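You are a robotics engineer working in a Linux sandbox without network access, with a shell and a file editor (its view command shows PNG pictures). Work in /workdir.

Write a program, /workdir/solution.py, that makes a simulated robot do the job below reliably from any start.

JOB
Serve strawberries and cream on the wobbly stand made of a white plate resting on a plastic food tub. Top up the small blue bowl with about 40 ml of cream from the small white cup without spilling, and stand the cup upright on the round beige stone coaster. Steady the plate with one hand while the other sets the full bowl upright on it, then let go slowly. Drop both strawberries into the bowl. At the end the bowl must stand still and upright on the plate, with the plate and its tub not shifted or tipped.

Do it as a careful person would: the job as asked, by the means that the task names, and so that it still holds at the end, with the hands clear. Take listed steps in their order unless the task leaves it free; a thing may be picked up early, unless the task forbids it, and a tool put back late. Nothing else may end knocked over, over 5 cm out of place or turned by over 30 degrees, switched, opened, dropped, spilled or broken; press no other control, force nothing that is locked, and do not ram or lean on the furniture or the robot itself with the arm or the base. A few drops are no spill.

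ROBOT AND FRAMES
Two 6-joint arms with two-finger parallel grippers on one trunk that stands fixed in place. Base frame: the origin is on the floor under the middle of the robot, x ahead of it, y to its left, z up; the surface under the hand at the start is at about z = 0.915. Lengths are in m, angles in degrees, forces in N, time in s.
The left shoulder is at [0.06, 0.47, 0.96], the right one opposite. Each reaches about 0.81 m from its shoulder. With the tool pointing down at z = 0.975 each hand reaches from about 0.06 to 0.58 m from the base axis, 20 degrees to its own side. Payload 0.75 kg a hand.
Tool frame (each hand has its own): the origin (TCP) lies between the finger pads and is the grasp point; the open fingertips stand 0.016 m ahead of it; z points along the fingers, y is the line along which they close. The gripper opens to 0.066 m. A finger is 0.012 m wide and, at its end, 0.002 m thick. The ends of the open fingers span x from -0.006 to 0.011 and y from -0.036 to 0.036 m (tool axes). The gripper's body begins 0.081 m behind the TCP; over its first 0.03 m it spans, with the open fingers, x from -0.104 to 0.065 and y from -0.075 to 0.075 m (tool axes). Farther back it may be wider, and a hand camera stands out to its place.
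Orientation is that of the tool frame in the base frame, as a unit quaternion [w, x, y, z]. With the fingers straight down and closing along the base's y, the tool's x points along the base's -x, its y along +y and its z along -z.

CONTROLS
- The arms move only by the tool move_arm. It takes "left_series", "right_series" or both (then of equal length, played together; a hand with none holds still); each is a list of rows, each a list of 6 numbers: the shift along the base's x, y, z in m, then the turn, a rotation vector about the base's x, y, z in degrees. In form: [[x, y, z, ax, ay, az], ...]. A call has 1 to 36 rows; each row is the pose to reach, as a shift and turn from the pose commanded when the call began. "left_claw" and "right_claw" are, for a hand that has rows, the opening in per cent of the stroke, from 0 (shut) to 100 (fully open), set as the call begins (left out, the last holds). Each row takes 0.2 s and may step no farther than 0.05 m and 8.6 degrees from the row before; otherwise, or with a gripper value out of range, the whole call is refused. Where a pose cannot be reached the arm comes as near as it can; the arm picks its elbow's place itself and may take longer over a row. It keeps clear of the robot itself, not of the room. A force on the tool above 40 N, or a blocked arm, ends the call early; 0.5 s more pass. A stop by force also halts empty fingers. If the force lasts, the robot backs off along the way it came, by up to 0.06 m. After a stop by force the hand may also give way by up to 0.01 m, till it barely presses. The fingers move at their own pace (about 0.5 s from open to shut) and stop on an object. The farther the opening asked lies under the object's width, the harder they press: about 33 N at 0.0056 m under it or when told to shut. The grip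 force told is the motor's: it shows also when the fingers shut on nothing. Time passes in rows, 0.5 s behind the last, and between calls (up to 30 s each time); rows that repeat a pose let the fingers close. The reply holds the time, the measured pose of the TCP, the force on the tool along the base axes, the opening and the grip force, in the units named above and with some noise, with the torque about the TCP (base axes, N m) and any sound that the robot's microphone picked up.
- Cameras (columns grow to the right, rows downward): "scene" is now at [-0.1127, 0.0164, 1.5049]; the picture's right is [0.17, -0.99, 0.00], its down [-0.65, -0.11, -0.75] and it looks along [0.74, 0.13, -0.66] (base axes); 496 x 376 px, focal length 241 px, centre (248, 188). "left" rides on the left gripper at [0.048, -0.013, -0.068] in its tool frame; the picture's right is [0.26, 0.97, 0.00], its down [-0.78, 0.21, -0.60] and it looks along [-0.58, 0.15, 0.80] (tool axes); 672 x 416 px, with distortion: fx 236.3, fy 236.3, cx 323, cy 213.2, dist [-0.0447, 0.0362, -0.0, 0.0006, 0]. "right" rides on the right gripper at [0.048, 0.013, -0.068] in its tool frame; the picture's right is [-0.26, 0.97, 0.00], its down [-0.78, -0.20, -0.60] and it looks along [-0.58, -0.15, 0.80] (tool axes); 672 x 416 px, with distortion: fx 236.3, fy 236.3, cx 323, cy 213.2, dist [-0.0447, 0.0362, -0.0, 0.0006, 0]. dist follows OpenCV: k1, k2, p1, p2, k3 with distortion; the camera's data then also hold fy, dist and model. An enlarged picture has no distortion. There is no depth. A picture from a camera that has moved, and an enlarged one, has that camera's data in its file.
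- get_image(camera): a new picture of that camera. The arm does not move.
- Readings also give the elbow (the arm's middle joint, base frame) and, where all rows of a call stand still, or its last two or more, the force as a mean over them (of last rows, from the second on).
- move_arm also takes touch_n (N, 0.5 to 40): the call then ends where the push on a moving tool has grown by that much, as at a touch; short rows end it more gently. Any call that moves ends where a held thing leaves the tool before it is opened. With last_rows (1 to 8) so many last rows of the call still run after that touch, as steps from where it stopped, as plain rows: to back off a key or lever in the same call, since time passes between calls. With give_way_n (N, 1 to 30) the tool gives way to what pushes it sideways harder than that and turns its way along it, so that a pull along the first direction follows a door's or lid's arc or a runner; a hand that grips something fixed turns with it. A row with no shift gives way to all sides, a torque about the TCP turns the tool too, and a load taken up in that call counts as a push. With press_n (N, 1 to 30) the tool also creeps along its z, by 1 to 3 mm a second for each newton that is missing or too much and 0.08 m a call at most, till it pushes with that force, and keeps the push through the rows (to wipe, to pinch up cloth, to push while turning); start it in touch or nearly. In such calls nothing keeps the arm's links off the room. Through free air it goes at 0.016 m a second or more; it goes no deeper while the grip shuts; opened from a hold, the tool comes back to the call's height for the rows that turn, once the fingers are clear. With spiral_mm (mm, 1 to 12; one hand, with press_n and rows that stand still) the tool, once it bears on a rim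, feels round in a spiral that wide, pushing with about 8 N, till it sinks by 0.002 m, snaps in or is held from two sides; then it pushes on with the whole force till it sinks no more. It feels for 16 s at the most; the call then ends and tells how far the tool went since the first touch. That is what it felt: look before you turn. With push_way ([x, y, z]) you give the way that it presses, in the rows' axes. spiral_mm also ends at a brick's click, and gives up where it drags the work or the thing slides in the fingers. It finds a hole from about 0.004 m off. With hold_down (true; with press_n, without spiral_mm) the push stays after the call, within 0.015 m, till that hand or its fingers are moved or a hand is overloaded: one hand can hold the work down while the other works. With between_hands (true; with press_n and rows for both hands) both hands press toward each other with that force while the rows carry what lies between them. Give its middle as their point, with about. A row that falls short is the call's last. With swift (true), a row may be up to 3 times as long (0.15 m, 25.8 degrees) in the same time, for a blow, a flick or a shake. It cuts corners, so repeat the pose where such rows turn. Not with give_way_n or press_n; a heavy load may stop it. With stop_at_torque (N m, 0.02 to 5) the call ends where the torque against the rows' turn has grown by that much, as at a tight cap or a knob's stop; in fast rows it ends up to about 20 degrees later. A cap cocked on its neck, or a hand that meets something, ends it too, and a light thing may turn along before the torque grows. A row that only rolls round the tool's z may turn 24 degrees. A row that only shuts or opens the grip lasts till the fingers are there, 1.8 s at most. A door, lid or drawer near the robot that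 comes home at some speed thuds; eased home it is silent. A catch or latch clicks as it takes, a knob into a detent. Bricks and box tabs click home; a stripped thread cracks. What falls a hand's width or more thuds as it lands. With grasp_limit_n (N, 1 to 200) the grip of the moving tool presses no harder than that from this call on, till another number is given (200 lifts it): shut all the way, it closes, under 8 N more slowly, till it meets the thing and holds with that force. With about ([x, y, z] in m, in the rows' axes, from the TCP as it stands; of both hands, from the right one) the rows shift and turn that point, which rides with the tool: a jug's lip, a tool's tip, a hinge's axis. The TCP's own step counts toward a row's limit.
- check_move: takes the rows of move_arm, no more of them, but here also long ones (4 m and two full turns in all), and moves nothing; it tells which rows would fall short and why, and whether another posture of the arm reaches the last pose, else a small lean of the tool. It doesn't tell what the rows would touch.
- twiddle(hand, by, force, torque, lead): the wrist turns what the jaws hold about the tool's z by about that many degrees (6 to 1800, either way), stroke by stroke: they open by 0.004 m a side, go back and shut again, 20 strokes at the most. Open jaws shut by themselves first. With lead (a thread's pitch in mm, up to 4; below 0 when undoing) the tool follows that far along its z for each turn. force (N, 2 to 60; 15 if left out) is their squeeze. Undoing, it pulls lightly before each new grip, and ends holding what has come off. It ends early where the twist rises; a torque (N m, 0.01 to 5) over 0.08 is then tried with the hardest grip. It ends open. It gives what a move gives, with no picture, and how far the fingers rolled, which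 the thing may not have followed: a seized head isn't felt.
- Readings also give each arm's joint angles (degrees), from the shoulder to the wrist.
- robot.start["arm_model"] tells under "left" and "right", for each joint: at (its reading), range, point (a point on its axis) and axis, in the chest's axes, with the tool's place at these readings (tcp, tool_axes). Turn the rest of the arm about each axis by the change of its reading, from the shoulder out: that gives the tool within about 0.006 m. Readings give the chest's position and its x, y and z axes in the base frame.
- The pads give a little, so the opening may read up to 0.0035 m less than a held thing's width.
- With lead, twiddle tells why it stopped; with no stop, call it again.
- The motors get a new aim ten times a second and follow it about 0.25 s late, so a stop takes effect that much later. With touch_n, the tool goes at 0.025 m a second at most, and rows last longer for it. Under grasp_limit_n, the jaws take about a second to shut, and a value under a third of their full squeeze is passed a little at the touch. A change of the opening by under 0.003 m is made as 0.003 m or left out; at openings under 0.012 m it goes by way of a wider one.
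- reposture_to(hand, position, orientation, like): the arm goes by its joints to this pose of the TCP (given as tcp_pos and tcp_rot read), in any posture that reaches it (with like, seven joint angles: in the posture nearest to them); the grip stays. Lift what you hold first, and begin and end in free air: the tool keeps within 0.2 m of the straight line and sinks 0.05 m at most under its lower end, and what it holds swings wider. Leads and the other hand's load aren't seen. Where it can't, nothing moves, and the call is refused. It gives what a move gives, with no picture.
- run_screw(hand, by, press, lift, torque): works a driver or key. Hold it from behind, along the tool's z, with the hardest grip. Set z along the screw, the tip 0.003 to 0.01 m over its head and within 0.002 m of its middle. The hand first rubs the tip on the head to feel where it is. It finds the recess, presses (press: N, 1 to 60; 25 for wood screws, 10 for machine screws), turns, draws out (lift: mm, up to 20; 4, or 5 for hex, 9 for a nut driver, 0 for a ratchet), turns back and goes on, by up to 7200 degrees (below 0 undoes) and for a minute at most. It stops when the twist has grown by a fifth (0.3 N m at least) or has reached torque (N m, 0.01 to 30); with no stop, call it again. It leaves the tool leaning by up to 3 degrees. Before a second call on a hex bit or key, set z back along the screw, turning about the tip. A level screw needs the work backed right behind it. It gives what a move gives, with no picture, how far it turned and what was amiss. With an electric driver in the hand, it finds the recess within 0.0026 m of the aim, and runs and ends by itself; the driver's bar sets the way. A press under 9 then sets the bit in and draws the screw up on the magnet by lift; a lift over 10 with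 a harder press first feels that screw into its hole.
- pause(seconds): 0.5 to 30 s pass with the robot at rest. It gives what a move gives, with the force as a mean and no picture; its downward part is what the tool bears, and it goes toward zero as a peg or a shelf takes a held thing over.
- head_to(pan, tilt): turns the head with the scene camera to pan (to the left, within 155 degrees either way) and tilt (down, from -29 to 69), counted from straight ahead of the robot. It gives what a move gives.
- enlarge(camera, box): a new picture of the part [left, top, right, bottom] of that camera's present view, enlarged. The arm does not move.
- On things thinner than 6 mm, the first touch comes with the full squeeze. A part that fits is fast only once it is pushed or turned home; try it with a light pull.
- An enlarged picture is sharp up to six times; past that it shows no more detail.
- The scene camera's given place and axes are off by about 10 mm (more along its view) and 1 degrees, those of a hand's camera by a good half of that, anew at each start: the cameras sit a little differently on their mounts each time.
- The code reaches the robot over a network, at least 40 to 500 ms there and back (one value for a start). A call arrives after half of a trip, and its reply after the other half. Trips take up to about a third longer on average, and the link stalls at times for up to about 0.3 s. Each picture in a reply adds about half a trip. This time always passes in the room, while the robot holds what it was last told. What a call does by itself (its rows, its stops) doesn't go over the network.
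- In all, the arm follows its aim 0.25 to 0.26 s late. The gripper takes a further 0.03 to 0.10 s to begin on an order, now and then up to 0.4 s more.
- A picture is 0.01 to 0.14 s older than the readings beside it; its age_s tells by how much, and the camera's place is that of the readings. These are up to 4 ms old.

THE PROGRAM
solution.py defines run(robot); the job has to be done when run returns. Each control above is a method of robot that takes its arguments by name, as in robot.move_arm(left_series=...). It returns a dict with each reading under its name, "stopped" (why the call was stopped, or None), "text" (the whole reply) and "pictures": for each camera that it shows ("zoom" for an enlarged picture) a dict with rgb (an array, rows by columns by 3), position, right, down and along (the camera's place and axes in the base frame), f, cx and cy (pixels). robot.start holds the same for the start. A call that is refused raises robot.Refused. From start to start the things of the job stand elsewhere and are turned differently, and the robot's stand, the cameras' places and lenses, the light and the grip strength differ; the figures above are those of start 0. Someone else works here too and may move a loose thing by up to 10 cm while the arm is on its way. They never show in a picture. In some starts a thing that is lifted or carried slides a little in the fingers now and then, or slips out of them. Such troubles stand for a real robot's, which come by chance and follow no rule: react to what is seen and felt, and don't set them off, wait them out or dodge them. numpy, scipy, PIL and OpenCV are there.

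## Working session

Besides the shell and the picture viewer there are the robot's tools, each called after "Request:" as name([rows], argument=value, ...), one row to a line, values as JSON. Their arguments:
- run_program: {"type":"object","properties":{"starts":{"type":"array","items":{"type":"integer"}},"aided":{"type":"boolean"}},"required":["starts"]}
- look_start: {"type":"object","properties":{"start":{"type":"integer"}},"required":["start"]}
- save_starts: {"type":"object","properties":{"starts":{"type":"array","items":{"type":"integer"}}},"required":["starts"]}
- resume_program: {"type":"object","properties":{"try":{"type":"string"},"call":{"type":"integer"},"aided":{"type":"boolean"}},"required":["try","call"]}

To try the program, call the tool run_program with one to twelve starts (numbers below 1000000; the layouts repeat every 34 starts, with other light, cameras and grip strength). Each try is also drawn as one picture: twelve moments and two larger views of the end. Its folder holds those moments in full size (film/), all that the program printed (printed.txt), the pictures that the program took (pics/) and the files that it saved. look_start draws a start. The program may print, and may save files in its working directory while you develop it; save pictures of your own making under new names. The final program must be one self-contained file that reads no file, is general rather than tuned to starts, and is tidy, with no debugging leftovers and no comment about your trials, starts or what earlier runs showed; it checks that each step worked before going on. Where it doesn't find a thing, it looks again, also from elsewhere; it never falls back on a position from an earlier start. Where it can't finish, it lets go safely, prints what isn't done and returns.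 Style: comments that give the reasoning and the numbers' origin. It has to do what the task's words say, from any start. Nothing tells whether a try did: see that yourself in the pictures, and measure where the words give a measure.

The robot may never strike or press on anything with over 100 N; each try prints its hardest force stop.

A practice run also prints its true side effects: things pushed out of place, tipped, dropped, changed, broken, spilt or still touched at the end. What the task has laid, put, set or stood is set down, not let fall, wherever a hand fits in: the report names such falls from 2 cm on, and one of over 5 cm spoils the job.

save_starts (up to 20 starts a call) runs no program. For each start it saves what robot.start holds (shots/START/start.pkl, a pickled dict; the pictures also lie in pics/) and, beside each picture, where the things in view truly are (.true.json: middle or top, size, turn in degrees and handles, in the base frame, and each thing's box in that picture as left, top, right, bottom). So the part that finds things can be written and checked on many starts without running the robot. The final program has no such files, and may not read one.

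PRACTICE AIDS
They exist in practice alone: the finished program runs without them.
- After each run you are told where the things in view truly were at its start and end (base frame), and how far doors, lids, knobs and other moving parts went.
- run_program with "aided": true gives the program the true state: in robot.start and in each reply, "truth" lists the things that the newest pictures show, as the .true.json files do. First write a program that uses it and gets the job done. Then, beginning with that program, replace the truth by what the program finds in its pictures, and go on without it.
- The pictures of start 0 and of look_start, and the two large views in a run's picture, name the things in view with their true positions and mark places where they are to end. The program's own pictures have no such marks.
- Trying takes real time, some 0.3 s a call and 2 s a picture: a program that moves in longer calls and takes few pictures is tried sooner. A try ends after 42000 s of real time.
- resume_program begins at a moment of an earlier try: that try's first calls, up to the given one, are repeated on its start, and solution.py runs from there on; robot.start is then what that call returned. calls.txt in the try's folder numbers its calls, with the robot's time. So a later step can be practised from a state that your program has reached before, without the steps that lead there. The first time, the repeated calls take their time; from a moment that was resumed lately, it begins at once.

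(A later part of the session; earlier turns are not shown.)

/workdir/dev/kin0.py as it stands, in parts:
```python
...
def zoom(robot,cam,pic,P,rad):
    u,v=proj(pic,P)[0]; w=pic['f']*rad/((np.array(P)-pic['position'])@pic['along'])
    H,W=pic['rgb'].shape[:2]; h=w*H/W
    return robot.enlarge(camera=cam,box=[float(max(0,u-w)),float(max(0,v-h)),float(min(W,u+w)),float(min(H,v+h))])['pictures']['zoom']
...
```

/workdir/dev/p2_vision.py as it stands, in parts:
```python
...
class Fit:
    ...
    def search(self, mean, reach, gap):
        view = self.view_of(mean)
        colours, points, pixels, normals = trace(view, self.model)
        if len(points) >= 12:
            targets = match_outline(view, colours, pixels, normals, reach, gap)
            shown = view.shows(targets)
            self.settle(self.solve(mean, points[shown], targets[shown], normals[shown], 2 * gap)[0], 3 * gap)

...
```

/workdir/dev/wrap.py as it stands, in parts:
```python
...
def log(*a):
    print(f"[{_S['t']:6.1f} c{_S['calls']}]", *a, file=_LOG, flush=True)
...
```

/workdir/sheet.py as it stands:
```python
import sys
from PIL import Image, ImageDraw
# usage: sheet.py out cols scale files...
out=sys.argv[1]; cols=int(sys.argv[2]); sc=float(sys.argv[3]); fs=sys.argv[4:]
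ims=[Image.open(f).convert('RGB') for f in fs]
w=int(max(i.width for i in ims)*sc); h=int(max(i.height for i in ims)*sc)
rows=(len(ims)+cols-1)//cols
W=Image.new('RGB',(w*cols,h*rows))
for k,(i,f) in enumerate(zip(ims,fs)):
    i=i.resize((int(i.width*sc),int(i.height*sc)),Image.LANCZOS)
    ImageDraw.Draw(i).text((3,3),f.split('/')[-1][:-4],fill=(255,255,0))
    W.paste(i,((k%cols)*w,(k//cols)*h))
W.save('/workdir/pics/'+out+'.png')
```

Request:
run_program(starts=[35,15,18,19,22,23,26,28,29,31,32,34], aided=false)

```text
start 35: the program ran to its end; ended at 413 s after 217 calls; force stops 0; side effects: none; picture: runs/019_start35/film.png
truly, at the start (base frame, m): toothpick cup middle [0.588, -0.285, 0.94], turned 23.0 degrees; meal bowl middle [0.305, -0.142, 0.945], turned -111.0 degrees; sandstone coaster middle [0.57, -0.12, 0.918], turned 90.0 degrees; side plate middle [0.41, 0.01, 0.988], turned 90.0 degrees; hulled strawberry middle [0.37, 0.37, 0.933], turned 90.0 degrees; hulled strawberry middle [0.4, 0.25, 0.933], turned 90.0 degrees; television plug middle [0.305, -0.673, 0.994], turned -180.0 degrees; television middle [0.41, -0.585, 1.093], turned 90.0 degrees; television cord middle [0.336, -0.541, 0.933]; food tub middle [0.41, 0.01, 0.945], turned 90.0 degrees; soda maker middle [0.473, -0.99, 1.12], turned 90.0 degrees; wrapped straw middle [0.57, 0.19, 0.918], turned 82.0 degrees
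truly, at the end (base frame, m): toothpick cup middle [0.576, -0.129, 0.947], turned 91.0 degrees; meal bowl middle [0.412, 0.013, 1.013], turned -111.0 degrees; sandstone coaster middle [0.57, -0.12, 0.918], turned 90.0 degrees; side plate middle [0.411, 0.012, 0.988], turned 90.0 degrees; hulled strawberry middle [0.425, -0.002, 1.011], turned 46.0 degrees; hulled strawberry middle [0.401, 0.024, 1.016], turned 40.0 degrees; television middle [0.41, -0.585, 1.093], turned 90.0 degrees; television plug middle [0.305, -0.673, 0.994], turned -180.0 degrees; television cord middle [0.336, -0.541, 0.933]; bread roll middle [0.448, 0.58, 0.962]; crossword book middle [0.45, 0.585, 0.921], turned 78.0 degrees; coupon book middle [0.455, 0.615, 0.937], turned 74.0 degrees
truly, parts that move: television power button slides from 0 (shut) to 2 (open) mm: -0 at the start, -0 to -0 on the way, -0 at the end; island linen top drawer slides from 0 (shut) to 400 (open) mm: 0 at the start, 0 to 0 on the way, 0 at the end; island pan drawer slides from 0 (shut) to 400 (open) mm: 0 at the start, 0 to 0 on the way, 0 at the end
Poured 37 ml of cream.
The strawberries and cream are served.

start 15: the program ran to its end; ended at 385 s after 201 calls; force stops 0; side effects: none; picture: runs/019_start15/film.png
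truly, at the start (base frame, m): toothpick cup middle [0.605, -0.229, 0.94], turned -11.0 degrees; meal bowl middle [0.311, -0.202, 0.945], turned 52.0 degrees; sandstone coaster middle [0.57, -0.12, 0.918], turned 90.0 degrees; side plate middle [0.41, 0.01, 0.988], turned 90.0 degrees; hulled strawberry middle [0.37, 0.37, 0.933], turned 90.0 degrees; hulled strawberry middle [0.4, 0.25, 0.933], turned 90.0 degrees; television plug middle [0.305, -0.674, 0.994], turned -180.0 degrees; television middle [0.411, -0.585, 1.093], turned 90.0 degrees; television cord middle [0.336, -0.542, 0.933]; food tub middle [0.41, 0.01, 0.945], turned 90.0 degrees; soda maker middle [0.472, -0.99, 1.12], turned 90.0 degrees; wrapped straw middle [0.57, 0.19, 0.918], turned 82.0 degrees
truly, at the end (base frame, m): toothpick cup middle [0.573, -0.119, 0.947], turned 49.0 degrees; meal bowl middle [0.412, 0.013, 1.013], turned 65.0 degrees; sandstone coaster middle [0.57, -0.12, 0.918], turned 90.0 degrees; side plate middle [0.41, 0.011, 0.988], turned 90.0 degrees; hulled strawberry middle [0.415, -0.007, 1.012], turned 62.0 degrees; hulled strawberry middle [0.402, 0.03, 1.017], turned 21.0 degrees; television middle [0.411, -0.585, 1.093], turned 90.0 degrees; television plug middle [0.305, -0.674, 0.994], turned -180.0 degrees; television cord middle [0.336, -0.542, 0.933]; bread roll middle [0.448, 0.58, 0.962]; crossword book middle [0.45, 0.585, 0.921], turned 78.0 degrees; coupon book middle [0.455, 0.615, 0.937], turned 74.0 degrees
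truly, parts that move: television power button slides from 0 (shut) to 2 (open) mm: -0 at the start, -0 to -0 on the way, -0 at the end; island linen top drawer slides from 0 (shut) to 400 (open) mm: 0 at the start, 0 to 0 on the way, 0 at the end; island pan drawer slides from 0 (shut) to 400 (open) mm: 0 at the start, 0 to 0 on the way, 0 at the end
Poured 41 ml of cream.
The strawberries and cream are served.

start 18: the program ran to its end; ended at 481 s after 254 calls; force stops 0; side effects: none; picture: runs/019_start18/film.png
truly, at the start (base frame, m): toothpick cup middle [0.575, -0.379, 0.94], turned -4.0 degrees; meal bowl middle [0.402, -0.295, 0.945], turned 7.0 degrees; sandstone coaster middle [0.57, -0.22, 0.918], turned 90.0 degrees; side plate middle [0.41, -0.09, 0.988], turned 90.0 degrees; hulled strawberry middle [0.37, 0.27, 0.933], turned 90.0 degrees; hulled strawberry middle [0.4, 0.15, 0.933], turned 90.0 degrees; bread roll middle [0.448, 0.48, 0.962]; coupon book middle [0.455, 0.515, 0.937], turned 74.0 degrees; crossword book middle [0.45, 0.485, 0.921], turned 78.0 degrees; food tub middle [0.41, -0.09, 0.945], turned 90.0 degrees
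truly, at the end (base frame, m): toothpick cup middle [0.572, -0.22, 0.947], turned 76.0 degrees; meal bowl middle [0.411, -0.089, 1.013], turned 23.0 degrees; sandstone coaster middle [0.57, -0.22, 0.918], turned 90.0 degrees; side plate middle [0.41, -0.09, 0.988], turned 90.0 degrees; hulled strawberry middle [0.397, -0.075, 1.017], turned 45.0 degrees; hulled strawberry middle [0.424, -0.101, 1.017], turned 54.0 degrees; television middle [0.41, -0.685, 1.093], turned 90.0 degrees; television cord middle [0.336, -0.642, 0.933]; television plug middle [0.305, -0.774, 0.994], turned -180.0 degrees; bread roll middle [0.448, 0.48, 0.962]; coupon book middle [0.455, 0.515, 0.937], turned 74.0 degrees; crossword book middle [0.45, 0.485, 0.921], turned 78.0 degrees
truly, parts that move: television power button slides from 0 (shut) to 2 (open) mm: -0 at the start, -0 to -0 on the way, -0 at the end; island linen top drawer slides from 0 (shut) to 400 (open) mm: 0 at the start, 0 to 0 on the way, 0 at the end; island pan drawer slides from 0 (shut) to 400 (open) mm: 0 at the start, 0 to 0 on the way, 0 at the end
Trouble: the right camera does not show the bowl where it was.
Trouble: the right camera does not show the bowl where it was.
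Poured 41 ml of cream.
The strawberries and cream are served.

start 19: the program ran to its end; ended at 405 s after 214 calls; force stops 0; side effects: none; picture: runs/019_start19/film.png
truly, at the start (base frame, m): toothpick cup middle [0.593, -0.263, 0.94], turned -36.0 degrees; meal bowl middle [0.369, -0.134, 0.945], turned 76.0 degrees; sandstone coaster middle [0.57, -0.12, 0.918], turned 90.0 degrees; side plate middle [0.41, 0.01, 0.988], turned 90.0 degrees; hulled strawberry middle [0.37, 0.37, 0.933], turned 90.0 degrees; hulled strawberry middle [0.4, 0.25, 0.933], turned 90.0 degrees; television middle [0.41, -0.585, 1.093], turned 90.0 degrees; television plug middle [0.305, -0.673, 0.994], turned -180.0 degrees; bread roll middle [0.448, 0.58, 0.962]; television cord middle [0.336, -0.542, 0.933]; crossword book middle [0.45, 0.585, 0.921], turned 78.0 degrees; coupon book middle [0.455, 0.615, 0.937], turned 74.0 degrees; soda maker middle [0.473, -0.99, 1.12], turned 90.0 degrees
truly, at the end (base frame, m): toothpick cup middle [0.572, -0.12, 0.947], turned 38.0 degrees; meal bowl middle [0.413, 0.012, 1.013], turned 97.0 degrees; sandstone coaster middle [0.57, -0.12, 0.918], turned 90.0 degrees; side plate middle [0.41, 0.011, 0.988], turned 90.0 degrees; hulled strawberry middle [0.433, 0.019, 1.017], turned -14.0 degrees; hulled strawberry middle [0.398, 0.019, 1.017], turned 62.0 degrees; television middle [0.41, -0.585, 1.093], turned 90.0 degrees; television plug middle [0.305, -0.673, 0.994], turned -180.0 degrees; television cord middle [0.336, -0.542, 0.933]; bread roll middle [0.448, 0.58, 0.962]; crossword book middle [0.45, 0.585, 0.921], turned 78.0 degrees; coupon book middle [0.455, 0.615, 0.937], turned 74.0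 degrees
truly, parts that move: television power button slides from 0 (shut) to 2 (open) mm: -0 at the start, -0 to -0 on the way, -0 at the end; island linen top drawer slides from 0 (shut) to 400 (open) mm: 0 at the start, 0 to 0 on the way, 0 at the end; island pan drawer slides from 0 (shut) to 400 (open) mm: 0 at the start, 0 to 0 on the way, 0 at the end
Poured 41 ml of cream.
The strawberries and cream are served.

start 22: the program ran to its end; ended at 379 s after 213 calls; force stops 0; side effects: none; picture: runs/019_start22/film.png
truly, at the start (base frame, m): toothpick cup middle [0.613, -0.336, 0.94], turned -48.0 degrees; meal bowl middle [0.442, -0.247, 0.945], turned 166.0 degrees; sandstone coaster middle [0.67, -0.22, 0.918], turned 90.0 degrees; side plate middle [0.51, -0.09, 0.988], turned 90.0 degrees; hulled strawberry middle [0.47, 0.27, 0.933], turned 90.0 degrees; hulled strawberry middle [0.5, 0.15, 0.933], turned 90.0 degrees; lid middle [0.51, -0.09, 0.973], turned 90.0 degrees; bread roll middle [0.548, 0.48, 0.962]; food tub middle [0.51, -0.09, 0.945], turned 90.0 degrees; television power button middle [0.51, -0.394, 1.005], slid to -0.0 (shut 0.0, open 0.002); coupon book middle [0.555, 0.515, 0.937], turned 74.0 degrees; crossword book middle [0.55, 0.485, 0.921], turned 78.0 degrees
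truly, at the end (base frame, m): toothpick cup middle [0.673, -0.221, 0.947], turned 26.0 degrees; meal bowl middle [0.514, -0.087, 1.013], turned -171.0 degrees; sandstone coaster middle [0.67, -0.22, 0.918], turned 90.0 degrees; side plate middle [0.509, -0.088, 0.988], turned 90.0 degrees; hulled strawberry middle [0.525, -0.082, 1.017], turned 32.0 degrees; hulled strawberry middle [0.493, -0.086, 1.016], turned 107.0 degrees; television cord middle [0.436, -0.642, 0.933]; television middle [0.51, -0.685, 1.093], turned 90.0 degrees; bread roll middle [0.548, 0.48, 0.962]; coupon book middle [0.555, 0.515, 0.937], turned 74.0 degrees; crossword book middle [0.55, 0.485, 0.921], turned 78.0 degrees
truly, parts that move: television power button slides from 0 (shut) to 2 (open) mm: -0 at the start, -0 to -0 on the way, -0 at the end; island linen top drawer slides from 0 (shut) to 400 (open) mm: 0 at the start, 0 to 0 on the way, 0 at the end; island pan drawer slides from 0 (shut) to 400 (open) mm: 0 at the start, 0 to 0 on the way, 0 at the end
Poured 39 ml of cream.
The strawberries and cream are served.

start 23: the program ran to its end; ended at 358 s after 209 calls; force stops 0; side effects: none; picture: runs/019_start23/film.png
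truly, at the start (base frame, m): toothpick cup middle [0.568, -0.386, 0.94], turned -23.0 degrees; meal bowl middle [0.432, -0.315, 0.945], turned 43.0 degrees; sandstone coaster middle [0.57, -0.22, 0.918], turned 90.0 degrees; side plate middle [0.41, -0.09, 0.988], turned 90.0 degrees; hulled strawberry middle [0.37, 0.27, 0.933], turned 90.0 degrees; hulled strawberry middle [0.4, 0.15, 0.933], turned 90.0 degrees; bread roll middle [0.448, 0.48, 0.962]; coupon book middle [0.455, 0.515, 0.937], turned 74.0 degrees; crossword book middle [0.45, 0.485, 0.921], turned 78.0 degrees; food tub middle [0.41, -0.09, 0.945], turned 90.0 degrees
truly, at the end (base frame, m): toothpick cup middle [0.573, -0.22, 0.947], turned 52.0 degrees; meal bowl middle [0.414, -0.088, 1.013], turned 90.0 degrees; sandstone coaster middle [0.57, -0.22, 0.918], turned 90.0 degrees; side plate middle [0.411, -0.089, 0.988], turned 90.0 degrees; hulled strawberry middle [0.405, -0.073, 1.017], turned 84.0 degrees; hulled strawberry middle [0.426, -0.101, 1.017], turned 73.0 degrees; television middle [0.41, -0.685, 1.093], turned 90.0 degrees; television cord middle [0.336, -0.642, 0.933]; television plug middle [0.305, -0.774, 0.994], turned -180.0 degrees; bread roll middle [0.448, 0.48, 0.962]; coupon book middle [0.455, 0.515, 0.937], turned 74.0 degrees; crossword book middle [0.45, 0.485, 0.921], turned 78.0 degrees
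truly, parts that move: television power button slides from 0 (shut) to 2 (open) mm: -0 at the start, -0 to -0 on the way, -0 at the end; island linen top drawer slides from 0 (shut) to 400 (open) mm: 0 at the start, 0 to 0 on the way, 0 at the end; remote power button slides from 0 (shut) to 2 (open) mm: -0 at the start, -0 to -0 on the way, -0 at the end; island pan drawer slides from 0 (shut) to 400 (open) mm: 0 at the start, 0 to 0 on the way, 0 at the end
Poured 41 ml of cream.
The strawberries and cream are served.

start 26: the program ran to its end; ended at 393 s after 213 calls; force stops 0; side effects: none; picture: runs/019_start26/film.png
truly, at the start (base frame, m): toothpick cup middle [0.665, -0.286, 0.94], turned 2.0 degrees; meal bowl middle [0.426, -0.243, 0.945], turned -137.0 degrees; sandstone coaster middle [0.62, -0.17, 0.918], turned 90.0 degrees; side plate middle [0.46, -0.04, 0.988], turned 90.0 degrees; hulled strawberry middle [0.42, 0.32, 0.933], turned 90.0 degrees; hulled strawberry middle [0.45, 0.2, 0.933], turned 90.0 degrees; television plug middle [0.355, -0.724, 0.994], turned -180.0 degrees; television middle [0.461, -0.638, 1.093], turned 90.0 degrees; bread roll middle [0.498, 0.53, 0.962]; television cord middle [0.386, -0.592, 0.933]; coupon book middle [0.505, 0.565, 0.937], turned 74.0 degrees; crossword book middle [0.5, 0.535, 0.921], turned 78.0 degrees; soda maker middle [0.522, -1.04, 1.12], turned 90.0 degrees
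truly, at the end (base frame, m): toothpick cup middle [0.622, -0.169, 0.947], turned 55.0 degrees; meal bowl middle [0.461, -0.037, 1.013], turned -114.0 degrees; sandstone coaster middle [0.62, -0.17, 0.918], turned 90.0 degrees; side plate middle [0.459, -0.04, 0.988], turned 89.0 degrees; hulled strawberry middle [0.464, -0.021, 1.017], turned 59.0 degrees; hulled strawberry middle [0.456, -0.055, 1.017], turned 74.0 degrees; television middle [0.461, -0.638, 1.093], turned 90.0 degrees; television cord middle [0.386, -0.592, 0.933]; television plug middle [0.355, -0.724, 0.994], turned -180.0 degrees; bread roll middle [0.498, 0.53, 0.962]; coupon book middle [0.505, 0.565, 0.937], turned 74.0 degrees; crossword book middle [0.5, 0.535, 0.921], turned 78.0 degrees
truly, parts that move: television power button slides from 0 (shut) to 2 (open) mm: -0 at the start, -0 to -0 on the way, -0 at the end; island linen top drawer slides from 0 (shut) to 400 (open) mm: 0 at the start, 0 to 0 on the way, 0 at the end; island pan drawer slides from 0 (shut) to 400 (open) mm: 0 at the start, 0 to 0 on the way, 0 at the end
Poured 41 ml of cream.
The strawberries and cream are served.

start 28: the program ran to its end; ended at 394 s after 216 calls; force stops 0; side effects: none; picture: runs/019_start28/film.png
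truly, at the start (base frame, m): toothpick cup middle [0.682, -0.339, 0.94], turned 41.0 degrees; meal bowl middle [0.422, -0.302, 0.945], turned -87.0 degrees; sandstone coaster middle [0.67, -0.22, 0.918], turned 90.0 degrees; side plate middle [0.51, -0.09, 0.988], turned 90.0 degrees; hulled strawberry middle [0.47, 0.27, 0.933], turned 90.0 degrees; hulled strawberry middle [0.5, 0.15, 0.933], turned 90.0 degrees; television plug middle [0.405, -0.773, 0.994], turned -180.0 degrees; television middle [0.51, -0.685, 1.093], turned 90.0 degrees; bread roll middle [0.548, 0.48, 0.962]; television cord middle [0.436, -0.641, 0.933]; coupon book middle [0.555, 0.515, 0.937], turned 74.0 degrees; crossword book middle [0.55, 0.485, 0.921], turned 78.0 degrees
truly, at the end (base frame, m): toothpick cup middle [0.673, -0.218, 0.947], turned 91.0 degrees; meal bowl middle [0.51, -0.086, 1.013], turned -65.0 degrees; sandstone coaster middle [0.67, -0.22, 0.918], turned 90.0 degrees; side plate middle [0.51, -0.089, 0.988], turned 90.0 degrees; hulled strawberry middle [0.523, -0.099, 1.012], turned 52.0 degrees; hulled strawberry middle [0.501, -0.07, 1.017], turned 45.0 degrees; television cord middle [0.436, -0.641, 0.933]; television middle [0.51, -0.685, 1.093], turned 90.0 degrees; bread roll middle [0.548, 0.48, 0.962]; coupon book middle [0.555, 0.515, 0.937], turned 74.0 degrees; crossword book middle [0.55, 0.485, 0.921], turned 78.0 degrees
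truly, parts that move: television power button slides from 0 (shut) to 2 (open) mm: -0 at the start, -0 to -0 on the way, -0 at the end; island linen top drawer slides from 0 (shut) to 400 (open) mm: 0 at the start, 0 to 0 on the way, 0 at the end; island pan drawer slides from 0 (shut) to 400 (open) mm: 0 at the start, 0 to 0 on the way, 0 at the end
Poured 40 ml of cream.
The strawberries and cream are served.

start 29: the program ran to its end; ended at 399 s after 230 calls; force stops 0; side effects: none; picture: runs/019_start29/film.png
truly, at the start (base frame, m): toothpick cup middle [0.57, -0.287, 0.94], turned 6.0 degrees; meal bowl middle [0.414, -0.149, 0.945], turned 97.0 degrees; sandstone coaster middle [0.57, -0.12, 0.918], turned 90.0 degrees; side plate middle [0.41, 0.01, 0.988], turned 90.0 degrees; hulled strawberry middle [0.37, 0.37, 0.933], turned 90.0 degrees; hulled strawberry middle [0.4, 0.25, 0.933], turned 90.0 degrees; television plug middle [0.305, -0.674, 0.994], turned -180.0 degrees; television middle [0.41, -0.585, 1.093], turned 90.0 degrees; television cord middle [0.336, -0.542, 0.933]; food tub middle [0.41, 0.01, 0.945], turned 90.0 degrees; soda maker middle [0.472, -0.99, 1.12], turned 90.0 degrees; wrapped straw middle [0.57, 0.19, 0.918], turned 82.0 degrees
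truly, at the end (base frame, m): toothpick cup middle [0.584, -0.119, 0.947], turned 61.0 degrees; meal bowl middle [0.413, 0.014, 1.013], turned 108.0 degrees; sandstone coaster middle [0.57, -0.12, 0.918], turned 90.0 degrees; side plate middle [0.41, 0.011, 0.988], turned 90.0 degrees; hulled strawberry middle [0.411, -0.008, 1.017], turned 134.0 degrees; hulled strawberry middle [0.408, 0.028, 1.017], turned 55.0 degrees; television middle [0.41, -0.585, 1.093], turned 90.0 degrees; television plug middle [0.305, -0.674, 0.994], turned -180.0 degrees; television cord middle [0.336, -0.542, 0.933]; bread roll middle [0.448, 0.58, 0.962]; crossword book middle [0.45, 0.585, 0.921], turned 78.0 degrees; coupon book middle [0.455, 0.615, 0.937], turned 74.0 degrees
truly, parts that move: television power button slides from 0 (shut) to 2 (open) mm: -0 at the start, -0 to -0 on the way, -0 at the end; island linen top drawer slides from 0 (shut) to 400 (open) mm: 0 at the start, 0 to 0 on the way, 0 at the end; island pan drawer slides from 0 (shut) to 400 (open) mm: 0 at the start, 0 to 0 on the way, 0 at the end
Poured 41 ml of cream.
The strawberries and cream are served.

start 31: the program ran to its end; ended at 370 s after 208 calls; force stops 0; side effects: none; picture: runs/019_start31/film.png
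truly, at the start (base frame, m): toothpick cup middle [0.58, -0.221, 0.94], turned -4.0 degrees; meal bowl middle [0.346, -0.206, 0.945], turned 58.0 degrees; sandstone coaster middle [0.57, -0.12, 0.918], turned 90.0 degrees; side plate middle [0.41, 0.01, 0.988], turned 90.0 degrees; hulled strawberry middle [0.37, 0.37, 0.933], turned 90.0 degrees; hulled strawberry middle [0.4, 0.25, 0.933], turned 90.0 degrees; television power button middle [0.41, -0.294, 1.005], slid to -0.0 (shut 0.0, open 0.002); bread roll middle [0.448, 0.58, 0.962]; lid middle [0.41, 0.01, 0.973], turned 90.0 degrees; crossword book middle [0.45, 0.585, 0.921], turned 78.0 degrees; coupon book middle [0.455, 0.615, 0.937], turned 74.0 degrees; food tub middle [0.41, 0.01, 0.945], turned 90.0 degrees; television middle [0.41, -0.585, 1.093], turned 90.0 degrees; television cord middle [0.336, -0.542, 0.933]
truly, at the end (base frame, m): toothpick cup middle [0.573, -0.119, 0.947], turned 43.0 degrees; meal bowl middle [0.411, 0.015, 1.013], turned 81.0 degrees; sandstone coaster middle [0.57, -0.12, 0.918], turned 90.0 degrees; side plate middle [0.411, 0.011, 0.988], turned 90.0 degrees; hulled strawberry middle [0.415, -0.003, 1.017], turned 79.0 degrees; hulled strawberry middle [0.409, 0.031, 1.017], turned 41.0 degrees; television middle [0.41, -0.585, 1.093], turned 90.0 degrees; television plug middle [0.305, -0.674, 0.994], turned -180.0 degrees; television cord middle [0.336, -0.542, 0.933]; bread roll middle [0.448, 0.58, 0.962]; crossword book middle [0.45, 0.585, 0.921], turned 78.0 degrees; coupon book middle [0.455, 0.615, 0.937], turned 74.0 degrees
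truly, parts that move: television power button slides from 0 (shut) to 2 (open) mm: -0 at the start, -0 to -0 on the way, -0 at the end; island linen top drawer slides from 0 (shut) to 400 (open) mm: 0 at the start, 0 to 0 on the way, 0 at the end; island pan drawer slides from 0 (shut) to 400 (open) mm: 0 at the start, 0 to 0 on the way, 0 at the end
Poured 41 ml of cream.
The strawberries and cream are served.

start 32: the program ran to its end; ended at 384 s after 219 calls; force stops 0; side effects: none; picture: runs/019_start32/film.png
truly, at the start (base frame, m): toothpick cup middle [0.569, -0.288, 0.94], turned -55.0 degrees; meal bowl middle [0.381, -0.125, 0.945], turned 89.0 degrees; sandstone coaster middle [0.57, -0.12, 0.918], turned 90.0 degrees; side plate middle [0.41, 0.01, 0.988], turned 90.0 degrees; hulled strawberry middle [0.37, 0.37, 0.933], turned 90.0 degrees; hulled strawberry middle [0.4, 0.25, 0.933], turned 90.0 degrees; television plug middle [0.305, -0.674, 0.994], turned -180.0 degrees; television middle [0.41, -0.585, 1.093], turned 90.0 degrees; bread roll middle [0.448, 0.58, 0.962]; television cord middle [0.336, -0.542, 0.933]; crossword book middle [0.45, 0.585, 0.921], turned 78.0 degrees; coupon book middle [0.455, 0.615, 0.937], turned 74.0 degrees; soda maker middle [0.472, -0.99, 1.12], turned 90.0 degrees
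truly, at the end (base frame, m): toothpick cup middle [0.573, -0.121, 0.947], turned 11.0 degrees; meal bowl middle [0.412, 0.012, 1.013], turned 104.0 degrees; sandstone coaster middle [0.57, -0.12, 0.918], turned 90.0 degrees; side plate middle [0.41, 0.011, 0.988], turned 90.0 degrees; hulled strawberry middle [0.428, 0.001, 1.012], turned -30.0 degrees; hulled strawberry middle [0.402, 0.027, 1.017], turned 75.0 degrees; television middle [0.41, -0.585, 1.093], turned 90.0 degrees; television plug middle [0.305, -0.674, 0.994], turned -180.0 degrees; television cord middle [0.336, -0.542, 0.933]; bread roll middle [0.448, 0.58, 0.962]; crossword book middle [0.45, 0.585, 0.921], turned 78.0 degrees; coupon book middle [0.455, 0.615, 0.937], turned 74.0 degrees
truly, parts that move: television power button slides from 0 (shut) to 2 (open) mm: -0 at the start, -0 to -0 on the way, -0 at the end; island linen top drawer slides from 0 (shut) to 400 (open) mm: 0 at the start, 0 to 0 on the way, 0 at the end; island pan drawer slides from 0 (shut) to 400 (open) mm: 0 at the start, 0 to 0 on the way, 0 at the end
Poured 41 ml of cream.
The strawberries and cream are served.

start 34: the program ran to its end; ended at 379 s after 215 calls; force stops 0; side effects: none; picture: runs/019_start34/film.png
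truly, at the start (base frame, m): toothpick cup middle [0.597, -0.238, 0.94], turned 39.0 degrees; meal bowl middle [0.44, -0.226, 0.945], turned -167.0 degrees; sandstone coaster middle [0.57, -0.12, 0.918], turned 90.0 degrees; side plate middle [0.41, 0.01, 0.988], turned 90.0 degrees; hulled strawberry middle [0.37, 0.37, 0.933], turned 90.0 degrees; hulled strawberry middle [0.4, 0.25, 0.933], turned 90.0 degrees; television power button middle [0.41, -0.294, 1.005], slid to -0.0 (shut 0.0, open 0.002); food tub middle [0.41, 0.01, 0.945], turned 90.0 degrees; wrapped straw middle [0.57, 0.19, 0.918], turned 82.0 degrees; television middle [0.41, -0.585, 1.093], turned 90.0 degrees; television cord middle [0.336, -0.542, 0.933]
truly, at the end (base frame, m): toothpick cup middle [0.573, -0.12, 0.947], turned 87.0 degrees; meal bowl middle [0.412, 0.012, 1.013], turned -107.0 degrees; sandstone coaster middle [0.57, -0.12, 0.918], turned 90.0 degrees; side plate middle [0.41, 0.011, 0.988], turned 90.0 degrees; hulled strawberry middle [0.412, -0.009, 1.016], turned 127.0 degrees; hulled strawberry middle [0.4, 0.026, 1.016], turned 20.0 degrees; television middle [0.41, -0.585, 1.093], turned 90.0 degrees; television plug middle [0.305, -0.674, 0.994], turned -180.0 degrees; television cord middle [0.336, -0.542, 0.933]; bread roll middle [0.448, 0.58, 0.962]; crossword book middle [0.45, 0.585, 0.921], turned 78.0 degrees; coupon book middle [0.455, 0.615, 0.937], turned 74.0 degrees; television power button middle [0.41, -0.294, 1.005], slid to -0.0 (shut 0.0, open 0.002)
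truly, parts that move: television power button slides from 0 (shut) to 2 (open) mm: -0 at the start, -0 to -0 on the way, -0 at the end; island linen top drawer slides from 0 (shut) to 400 (open) mm: 0 at the start, 0 to 0 on the way, 0 at the end; island pan drawer slides from 0 (shut) to 400 (open) mm: 0 at the start, 0 to 0 on the way, 0 at the end
Poured 40 ml of cream.
The strawberries and cream are served.
```

```bash
cd /workdir; grep -n "TROUBLE" -B12 runs/019_start18/log.txt | grep -v "review_\|pick merit" | cut -c1-190; ls runs/019_start18/film
```

```text
60-[  78.7 c49]     travel r to [ 390.5 -291.8 1040.5] [-9. 47.] q [ 51. -14. 119. -45.  59.  80.] miss [-0.5 -0.8  1.8] learnt [[-0.1, 0.0], [-0.1, -0.0]]
63-[  78.7 c52]   f023 fit_load sup 0.94 seen 0.71 score 0.22/0.22 chi 0 d [-0.8 -0.2  0.9] [ 0.3 -0.6 -0.3]
64-[  78.7 c52]     load 0.0578 slid 0.0 firm True [24.1  0.3 23.3] foot [ 388.3 -292.3 1009.1] axis [-0.3  0.2]
65-[  78.7 c53]   f024 sight_bowl sup 0.97 seen 0.29 score 0.11/0.08 chi 0 d [-1.3  1.1 -0.8] [-0.  -0.   0.1 -0.4 -0.5 -0.3]
66-[  78.7 c53]     r error [ 19.3 -12.3   0.8] [-0.5  0.1  0.2  3.4  1.4 -3.8] tcp [ 389.5 -291.4 1042.6] [-9. 46.]
67-[  83.2 c54]     line r to [ 390.5 -291.8 1015.5] [-9. 47.] miss [-0.5  1.6 -0.8] [ 0.1 -0.2  0.1]
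68-[  87.2 c56]   f025 fit_load sup 0.99 seen 0.73 score 0.27/0.25 chi 0 d [-1.   0.1 -1.1] [ 0.2 -0.4 -0.2]
69-[  87.2 c56]     load 0.0578 slid 0.0 firm True [24.1  0.3 23.3] foot [ 373.  -290.2  991.6] axis [21.6 -0.5]
70-[  87.2 c57]   f026 sight_bowl sup 0.47 seen 0.38 score 0.03/0.00 chi 6 d [ 0.8 -5.9  2.2] [-0.3 -0.1 -0.2  0.5 -3.  -2. ]
71:[  87.2 c57] TROUBLE in sight the right camera does not show the bowl where it was
--
95-[ 107.5 c67]     line r to [ 540.1 -241.  1101.5] [-9. 46.] miss [ 0.8  0.3 -0.6] [-0.2  0.  -0.1]
96-[ 113.3 c68]     travel r to [ 389.8 -294.8 1042. ] [-2. 46.] q [ 48. -17. 122. -42.  52.  70.] miss [-0.3  0.1 -0. ] learnt [[-0.1, 0.1], [-0.2, 0.1]]
99-[ 113.3 c71]   f035 fit_load sup 0.98 seen 0.72 score 0.25/0.25 chi 0 d [ 0.1 -0.   0. ] [-0.1 -0.5  0.1]
100-[ 113.3 c71]     load 0.0578 slid 0.8 firm True [25.3  0.4 24.2] foot [ 387.6 -294.8 1007.1] axis [0.1 0.1]
101-[ 113.3 c72]   f036 sight_bowl sup 0.97 seen 0.28 score 0.10/0.10 chi 0 d [-0.9 -0.4 -0.8] [-0.  -0.1  0.1 -0.4 -0.3  0.1]
102-[ 113.3 c72]     r error [ 18.4 -12.7  -0. ] [-0.5  0.1  0.3  3.   1.1 -3.7] tcp [ 389.  -295.7 1041.7] [-2. 46.]
103-[ 117.5 c73]     line r to [ 389.8 -294.8 1017. ] [-2. 46.] miss [-0.2 -1.1 -0. ] [-0.1 -0.1  0. ]
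104-[ 121.6 c75]   f037 fit_load sup 0.99 seen 0.73 score 0.27/0.27 chi 0 d [-0. -0.  0.] [ 0.  -0.1 -0. ]
105-[ 121.6 c75]     load 0.0578 slid 0.8 firm True [25.3  0.4 24.2] foot [ 370.9 -297.2  990.3] axis [21.4  2.7]
106-[ 121.6 c76]   f038 sight_bowl sup 0.41 seen 0.39 score 0.03/0.00 chi 9 d [ 1.5 -6.2  1.9] [-0.7 -0.3 -0.3  1.7 -3.8 -3.8]
107:[ 121.6 c76] TROUBLE in sight the right camera does not show the bowl where it was
00_0s.png
01_20s.png
02_48s.png
03_74s.png
04_102s.png
05_130s.png
06_155s.png
07_199s.png
08_249s.png
09_310s.png
10_388s.png
11_481s.png
```

View /workdir/runs/019_start18/film.png

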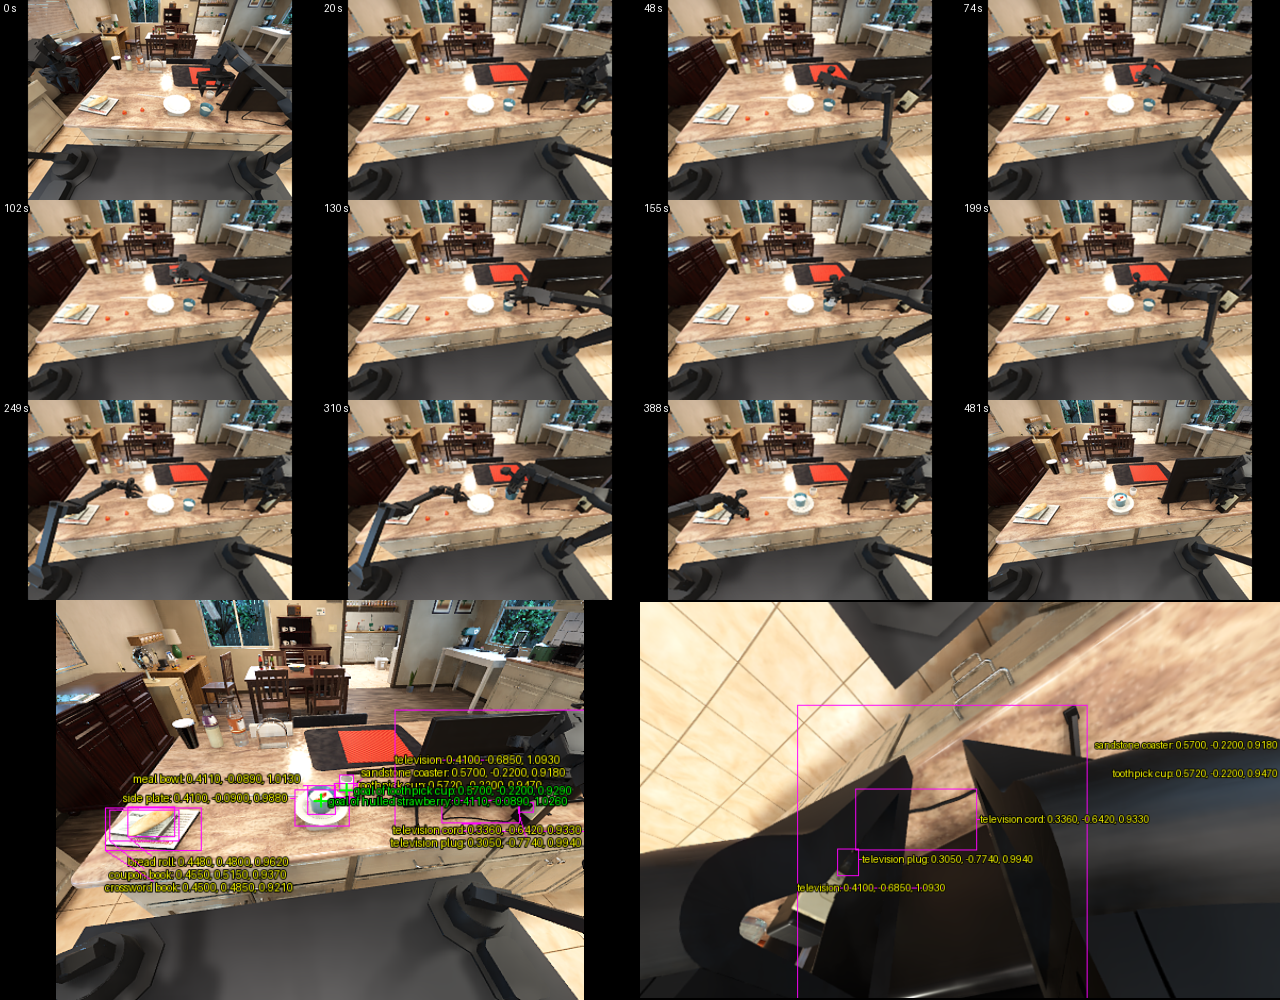

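```bash
cd /workdir; d=runs/019_start18; grep -n "sight_bowl" $d/log.txt | cut -c1-150; python3 sheet.py a 3 0.7 $d/f024*.jpg $d/f026*.jpg $d/f038*.jpg $(ls $d/f04[5-9]_sight_bowl.jpg $d/f05[0-2]_sight_bowl.jpg 2>/dev/null| head -2) $d/pics/057_zoom.png
```

```text
65:[  78.7 c53]   f024 sight_bowl sup 0.97 seen 0.29 score 0.11/0.08 chi 0 d [-1.3  1.1 -0.8] [-0.  -0.   0.1 -0.4 -0.5 -0.3]
70:[  87.2 c57]   f026 sight_bowl sup 0.47 seen 0.38 score 0.03/0.00 chi 6 d [ 0.8 -5.9  2.2] [-0.3 -0.1 -0.2  0.5 -3.  -2. ]
101:[ 113.3 c72]   f036 sight_bowl sup 0.97 seen 0.28 score 0.10/0.10 chi 0 d [-0.9 -0.4 -0.8] [-0.  -0.1  0.1 -0.4 -0.3  0.1]
106:[ 121.6 c76]   f038 sight_bowl sup 0.41 seen 0.39 score 0.03/0.00 chi 9 d [ 1.5 -6.2  1.9] [-0.7 -0.3 -0.3  1.7 -3.8 -3.8]
136:[ 146.3 c90]   f048 sight_bowl sup 0.94 seen 0.25 score 0.09/0.09 chi 0 d [ 0.1 -0.1 -0.1] [-0.  -0.   0.   0.  -0.1  0.1]
141:[ 154.5 c94]   f050 sight_bowl sup 1.00 seen 0.18 score 0.07/0.00 chi 0 d [ 1.4  1.3 -0.8] [ 0.  -0.1 -0.2  0.7  0.5 -0.2]
239:[ 288.8 c162]   f075 sight_bowl sup 0.93 seen 0.89 score 0.27/0.08 chi 0 d [ 0.3 -0.6  0.4] [-0.  -0.  -0.1  0.6 -0.1  0.2]
242:[ 293.4 c164]   f076 sight_bowl sup 0.96 seen 0.85 score 0.26/0.26 chi 0 d [-0.4 -0.3 -0.2] [-0.   0.  -0.  -0.1 -0.  -0.1]
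245:[ 296.0 c166]   f077 sight_bowl sup 0.97 seen 0.83 score 0.26/0.25 chi 0 d [ 0.6  0.3 -0.3] [-0.  -0.1 -0.   0.1  0.2  0. ]
321:[ 411.9 c220]   f092 sight_bowl sup 0.96 seen 0.51 score 0.18/0.04 chi 2 d [  5.6 -12.    1.3] [0.  0.1 0.1 0.2 2.4 0. ]
324:[ 414.5 c222]   f093 sight_bowl sup 0.89 seen 0.53 score 0.15/0.15 chi 0 d [ 1.  -1.  -0.1] [ 0.1 -0.  -0.  -0.2  0.5 -0.1]
357:[ 458.4 c243]   f098 sight_bowl sup 0.94 seen 0.51 score 0.18/0.09 chi 0 d [-0.7 -2.1 -0.1] [-0.1  0.2  0.1 -0.3 -0.1 -0.4]
360:[ 461.1 c245]   f099 sight_bowl sup 0.93 seen 0.51 score 0.16/0.14 chi 4 d [ 0.5 -4.  -2.7] [-0.  -0.  -0.5  0.8  0.9 -0.3]
```

View /workdir/pics/a.png

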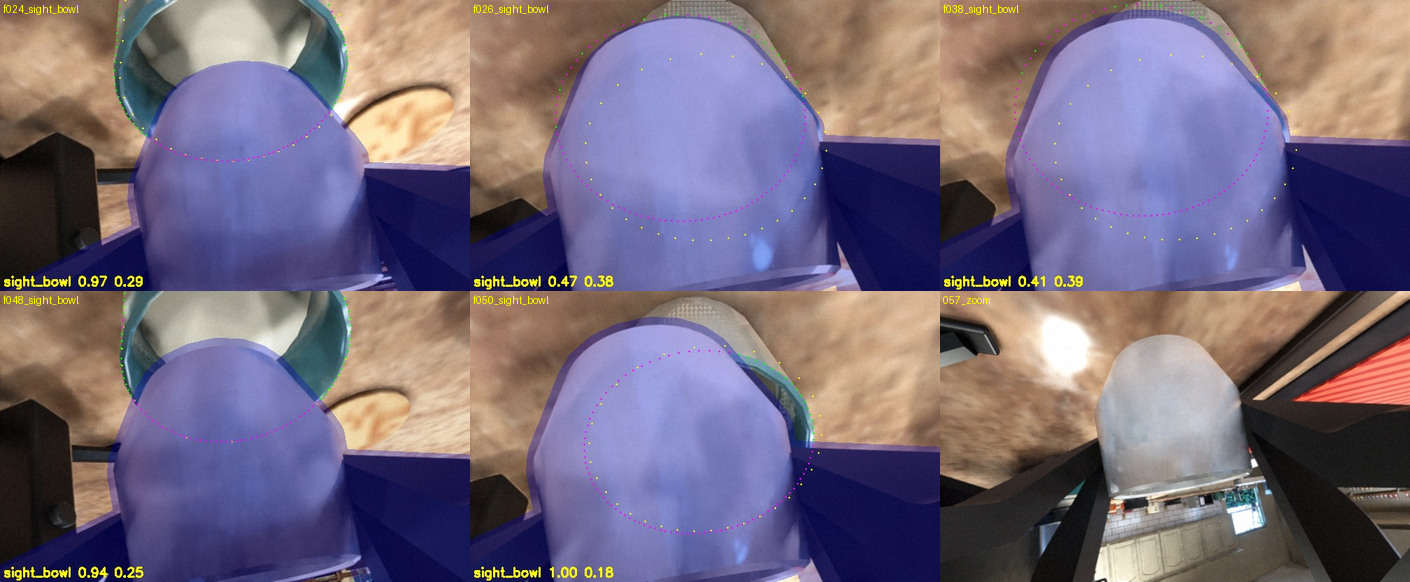

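```bash
cd /workdir; python3 - <<'E'
import glob,re
import numpy as np
num=lambda s:np.array([float(x) for x in re.findall(r'-?\d+\.?\d*',s)])
for f in sorted(glob.glob('runs/01[789]_*/log.txt')):
    L=open(f).read().split('\n'); out=[]
    for i,l in enumerate(L):
        if '== pour' in l:
            seg=[]
            for m in L[i+1:]:
                if '==' in m: break
                seg.append(m)
            s=[k for k,m in enumerate(seg) if 'sight_bowl' in m]
            if len(s)>=2:
                k=s[1]; a=re.search(r'sup (\S+) seen (\S+)',seg[k]).groups()
                nxt=[m for m in seg[k+1:k+4] if 'line r to' in m]
                t=re.search(r'tcp \[(.*?)\]',seg[k+1])
                d=''
                if t and nxt: d=np.round(num(t.group(1))-num(re.search(r'to \[(.*?)\]',nxt[0]).group(1)),0)
                out.append(f"first seen {re.search(r'seen (\S+)',seg[s[0]]).group(1)} second {a} off {d}")
    print(f[5:16],*out,sep=' | ')
E
```

```text
017_start11 | first seen 0.42 second ('0.95', '0.46') off [-1. -1. -4.]
017_start12 | first seen 0.30 second ('0.90', '0.46') off [-0. -3. -4.]
017_start13 | first seen 0.42 second ('0.95', '0.46') off [-1. -3. -1.]
017_start14 | first seen 0.27 second ('0.98', '0.42') off [-2.  0. -2.]
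017_start25 | first seen 0.16 second ('0.91', '0.24') off [-2. -1. -1.]
017_start3/ | first seen 0.32 second ('0.94', '0.48') off 
017_start4/ | first seen 0.26 second ('1.00', '0.26') off [-1. -0. -3.]
017_start40 | first seen 0.37 second ('0.95', '0.42') off [-1.  2.  1.]
017_start5/ | first seen 0.35 second ('0.97', '0.51') off [ 1. -1. -4.]
017_start7/ | first seen 0.37 second ('0.00', '0.40') off  | first seen 0.35 second ('0.13', '0.35') off 
017_start8/ | first seen 0.32 second ('0.96', '0.41') off 
017_start9/ | first seen 0.27 second ('0.98', '0.43') off [ 2. -3. -4.]
018_start30 | first seen 0.25 second ('0.91', '0.35') off [-0. -1. -3.]
018_start36 | first seen 0.42 second ('0.97', '0.54') off 
018_start37 | first seen 0.45 second ('0.99', '0.51') off [-1.  1. -2.]
018_start38 | first seen 0.35 second ('1.00', '0.46') off [-1.  1. -3.]
018_start42
018_start43 | first seen 0.30 second ('0.97', '0.44') off 
018_start45 | first seen 0.26 second ('0.95', '0.42') off [-2. -1. -4.]
018_start46 | first seen 0.32 second ('0.94', '0.46') off [-1.  2. -1.]
018_start47 | first seen 0.32 second ('0.96', '0.41') off 
018_start48 | first seen 0.25 second ('0.95', '0.32') off 
018_start7/ | first seen 0.38 second ('0.98', '0.40') off [ 2. -2. -1.]
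019_start15 | first seen 0.27 second ('0.98', '0.44') off 
019_start18 | first seen 0.29 second ('0.47', '0.38') off  | first seen 0.28 second ('0.41', '0.39') off  | first seen 0.25 second ('1.00', '0.18') off [0. 2. 1.]
019_start19 | first seen 0.36 second ('0.99', '0.49') off [-1. -0. -3.]
019_start22 | first seen 0.41 second ('0.96', '0.51') off [ 2. -0. -2.]
019_start23 | first seen 0.41 second ('0.98', '0.39') off 
019_start26 | first seen 0.32 second ('1.00', '0.32') off [-2.  0. -3.]
019_start28 | first seen 0.44 second ('0.98', '0.44') off [ 0. -2. -1.]
019_start29 | first seen 0.39 second ('0.95', '0.49') off [-1. -1. -3.]
019_start31 | first seen 0.42 second ('0.98', '0.43') off [-2.  1. -0.]
019_start32 | first seen 0.32 second ('0.98', '0.48') off [ 0.  0. -3.]
019_start34 | first seen 0.35 second ('0.96', '0.51') off 
019_start35 | first seen 0.42 second ('0.83', '0.56') off [ 2. -4.  2.]
```

```bash
cd /workdir; ls runs/019_start35/film | tail -1; python3 - <<'E'
import glob,cv2,numpy as np
ims=[]
for s in [35,15,18,19,22,23,26,28,29,31,32,34]:
    d=f'runs/019_start{s}'
    zs=sorted(glob.glob(d+'/f*_locate_plate.jpg'))[-1]
    allz=sorted(glob.glob(d+'/pics/*zoom.png'))
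    # last pictures of inspect: plate, bowl, cup
    L=open(d+'/log.txt').read().split('== inspect')[1]
    import re
    cs=re.findall(r'c(\d+)\]\s+f\d+ locate_(plate|cup)',L)
    row=[]
    for c,n in cs[:2]:
        p=[z for z in allz if abs(int(z.split('/')[-1][:3])-int(c))<=0]
        im=cv2.imread(p[0]) if p else np.zeros((376,496,3),np.uint8)
        im=cv2.resize(im,(330,250)); cv2.putText(im,f'{s} {n}',(4,16),0,.55,(0,255,255),2); row.append(im)
    ims.append(np.hstack(row))
cv2.imwrite('pics/end19.png',np.vstack([np.hstack(ims[i:i+3]) for i in range(0,12,3)]))
E
```

```text
11_413s.png
```

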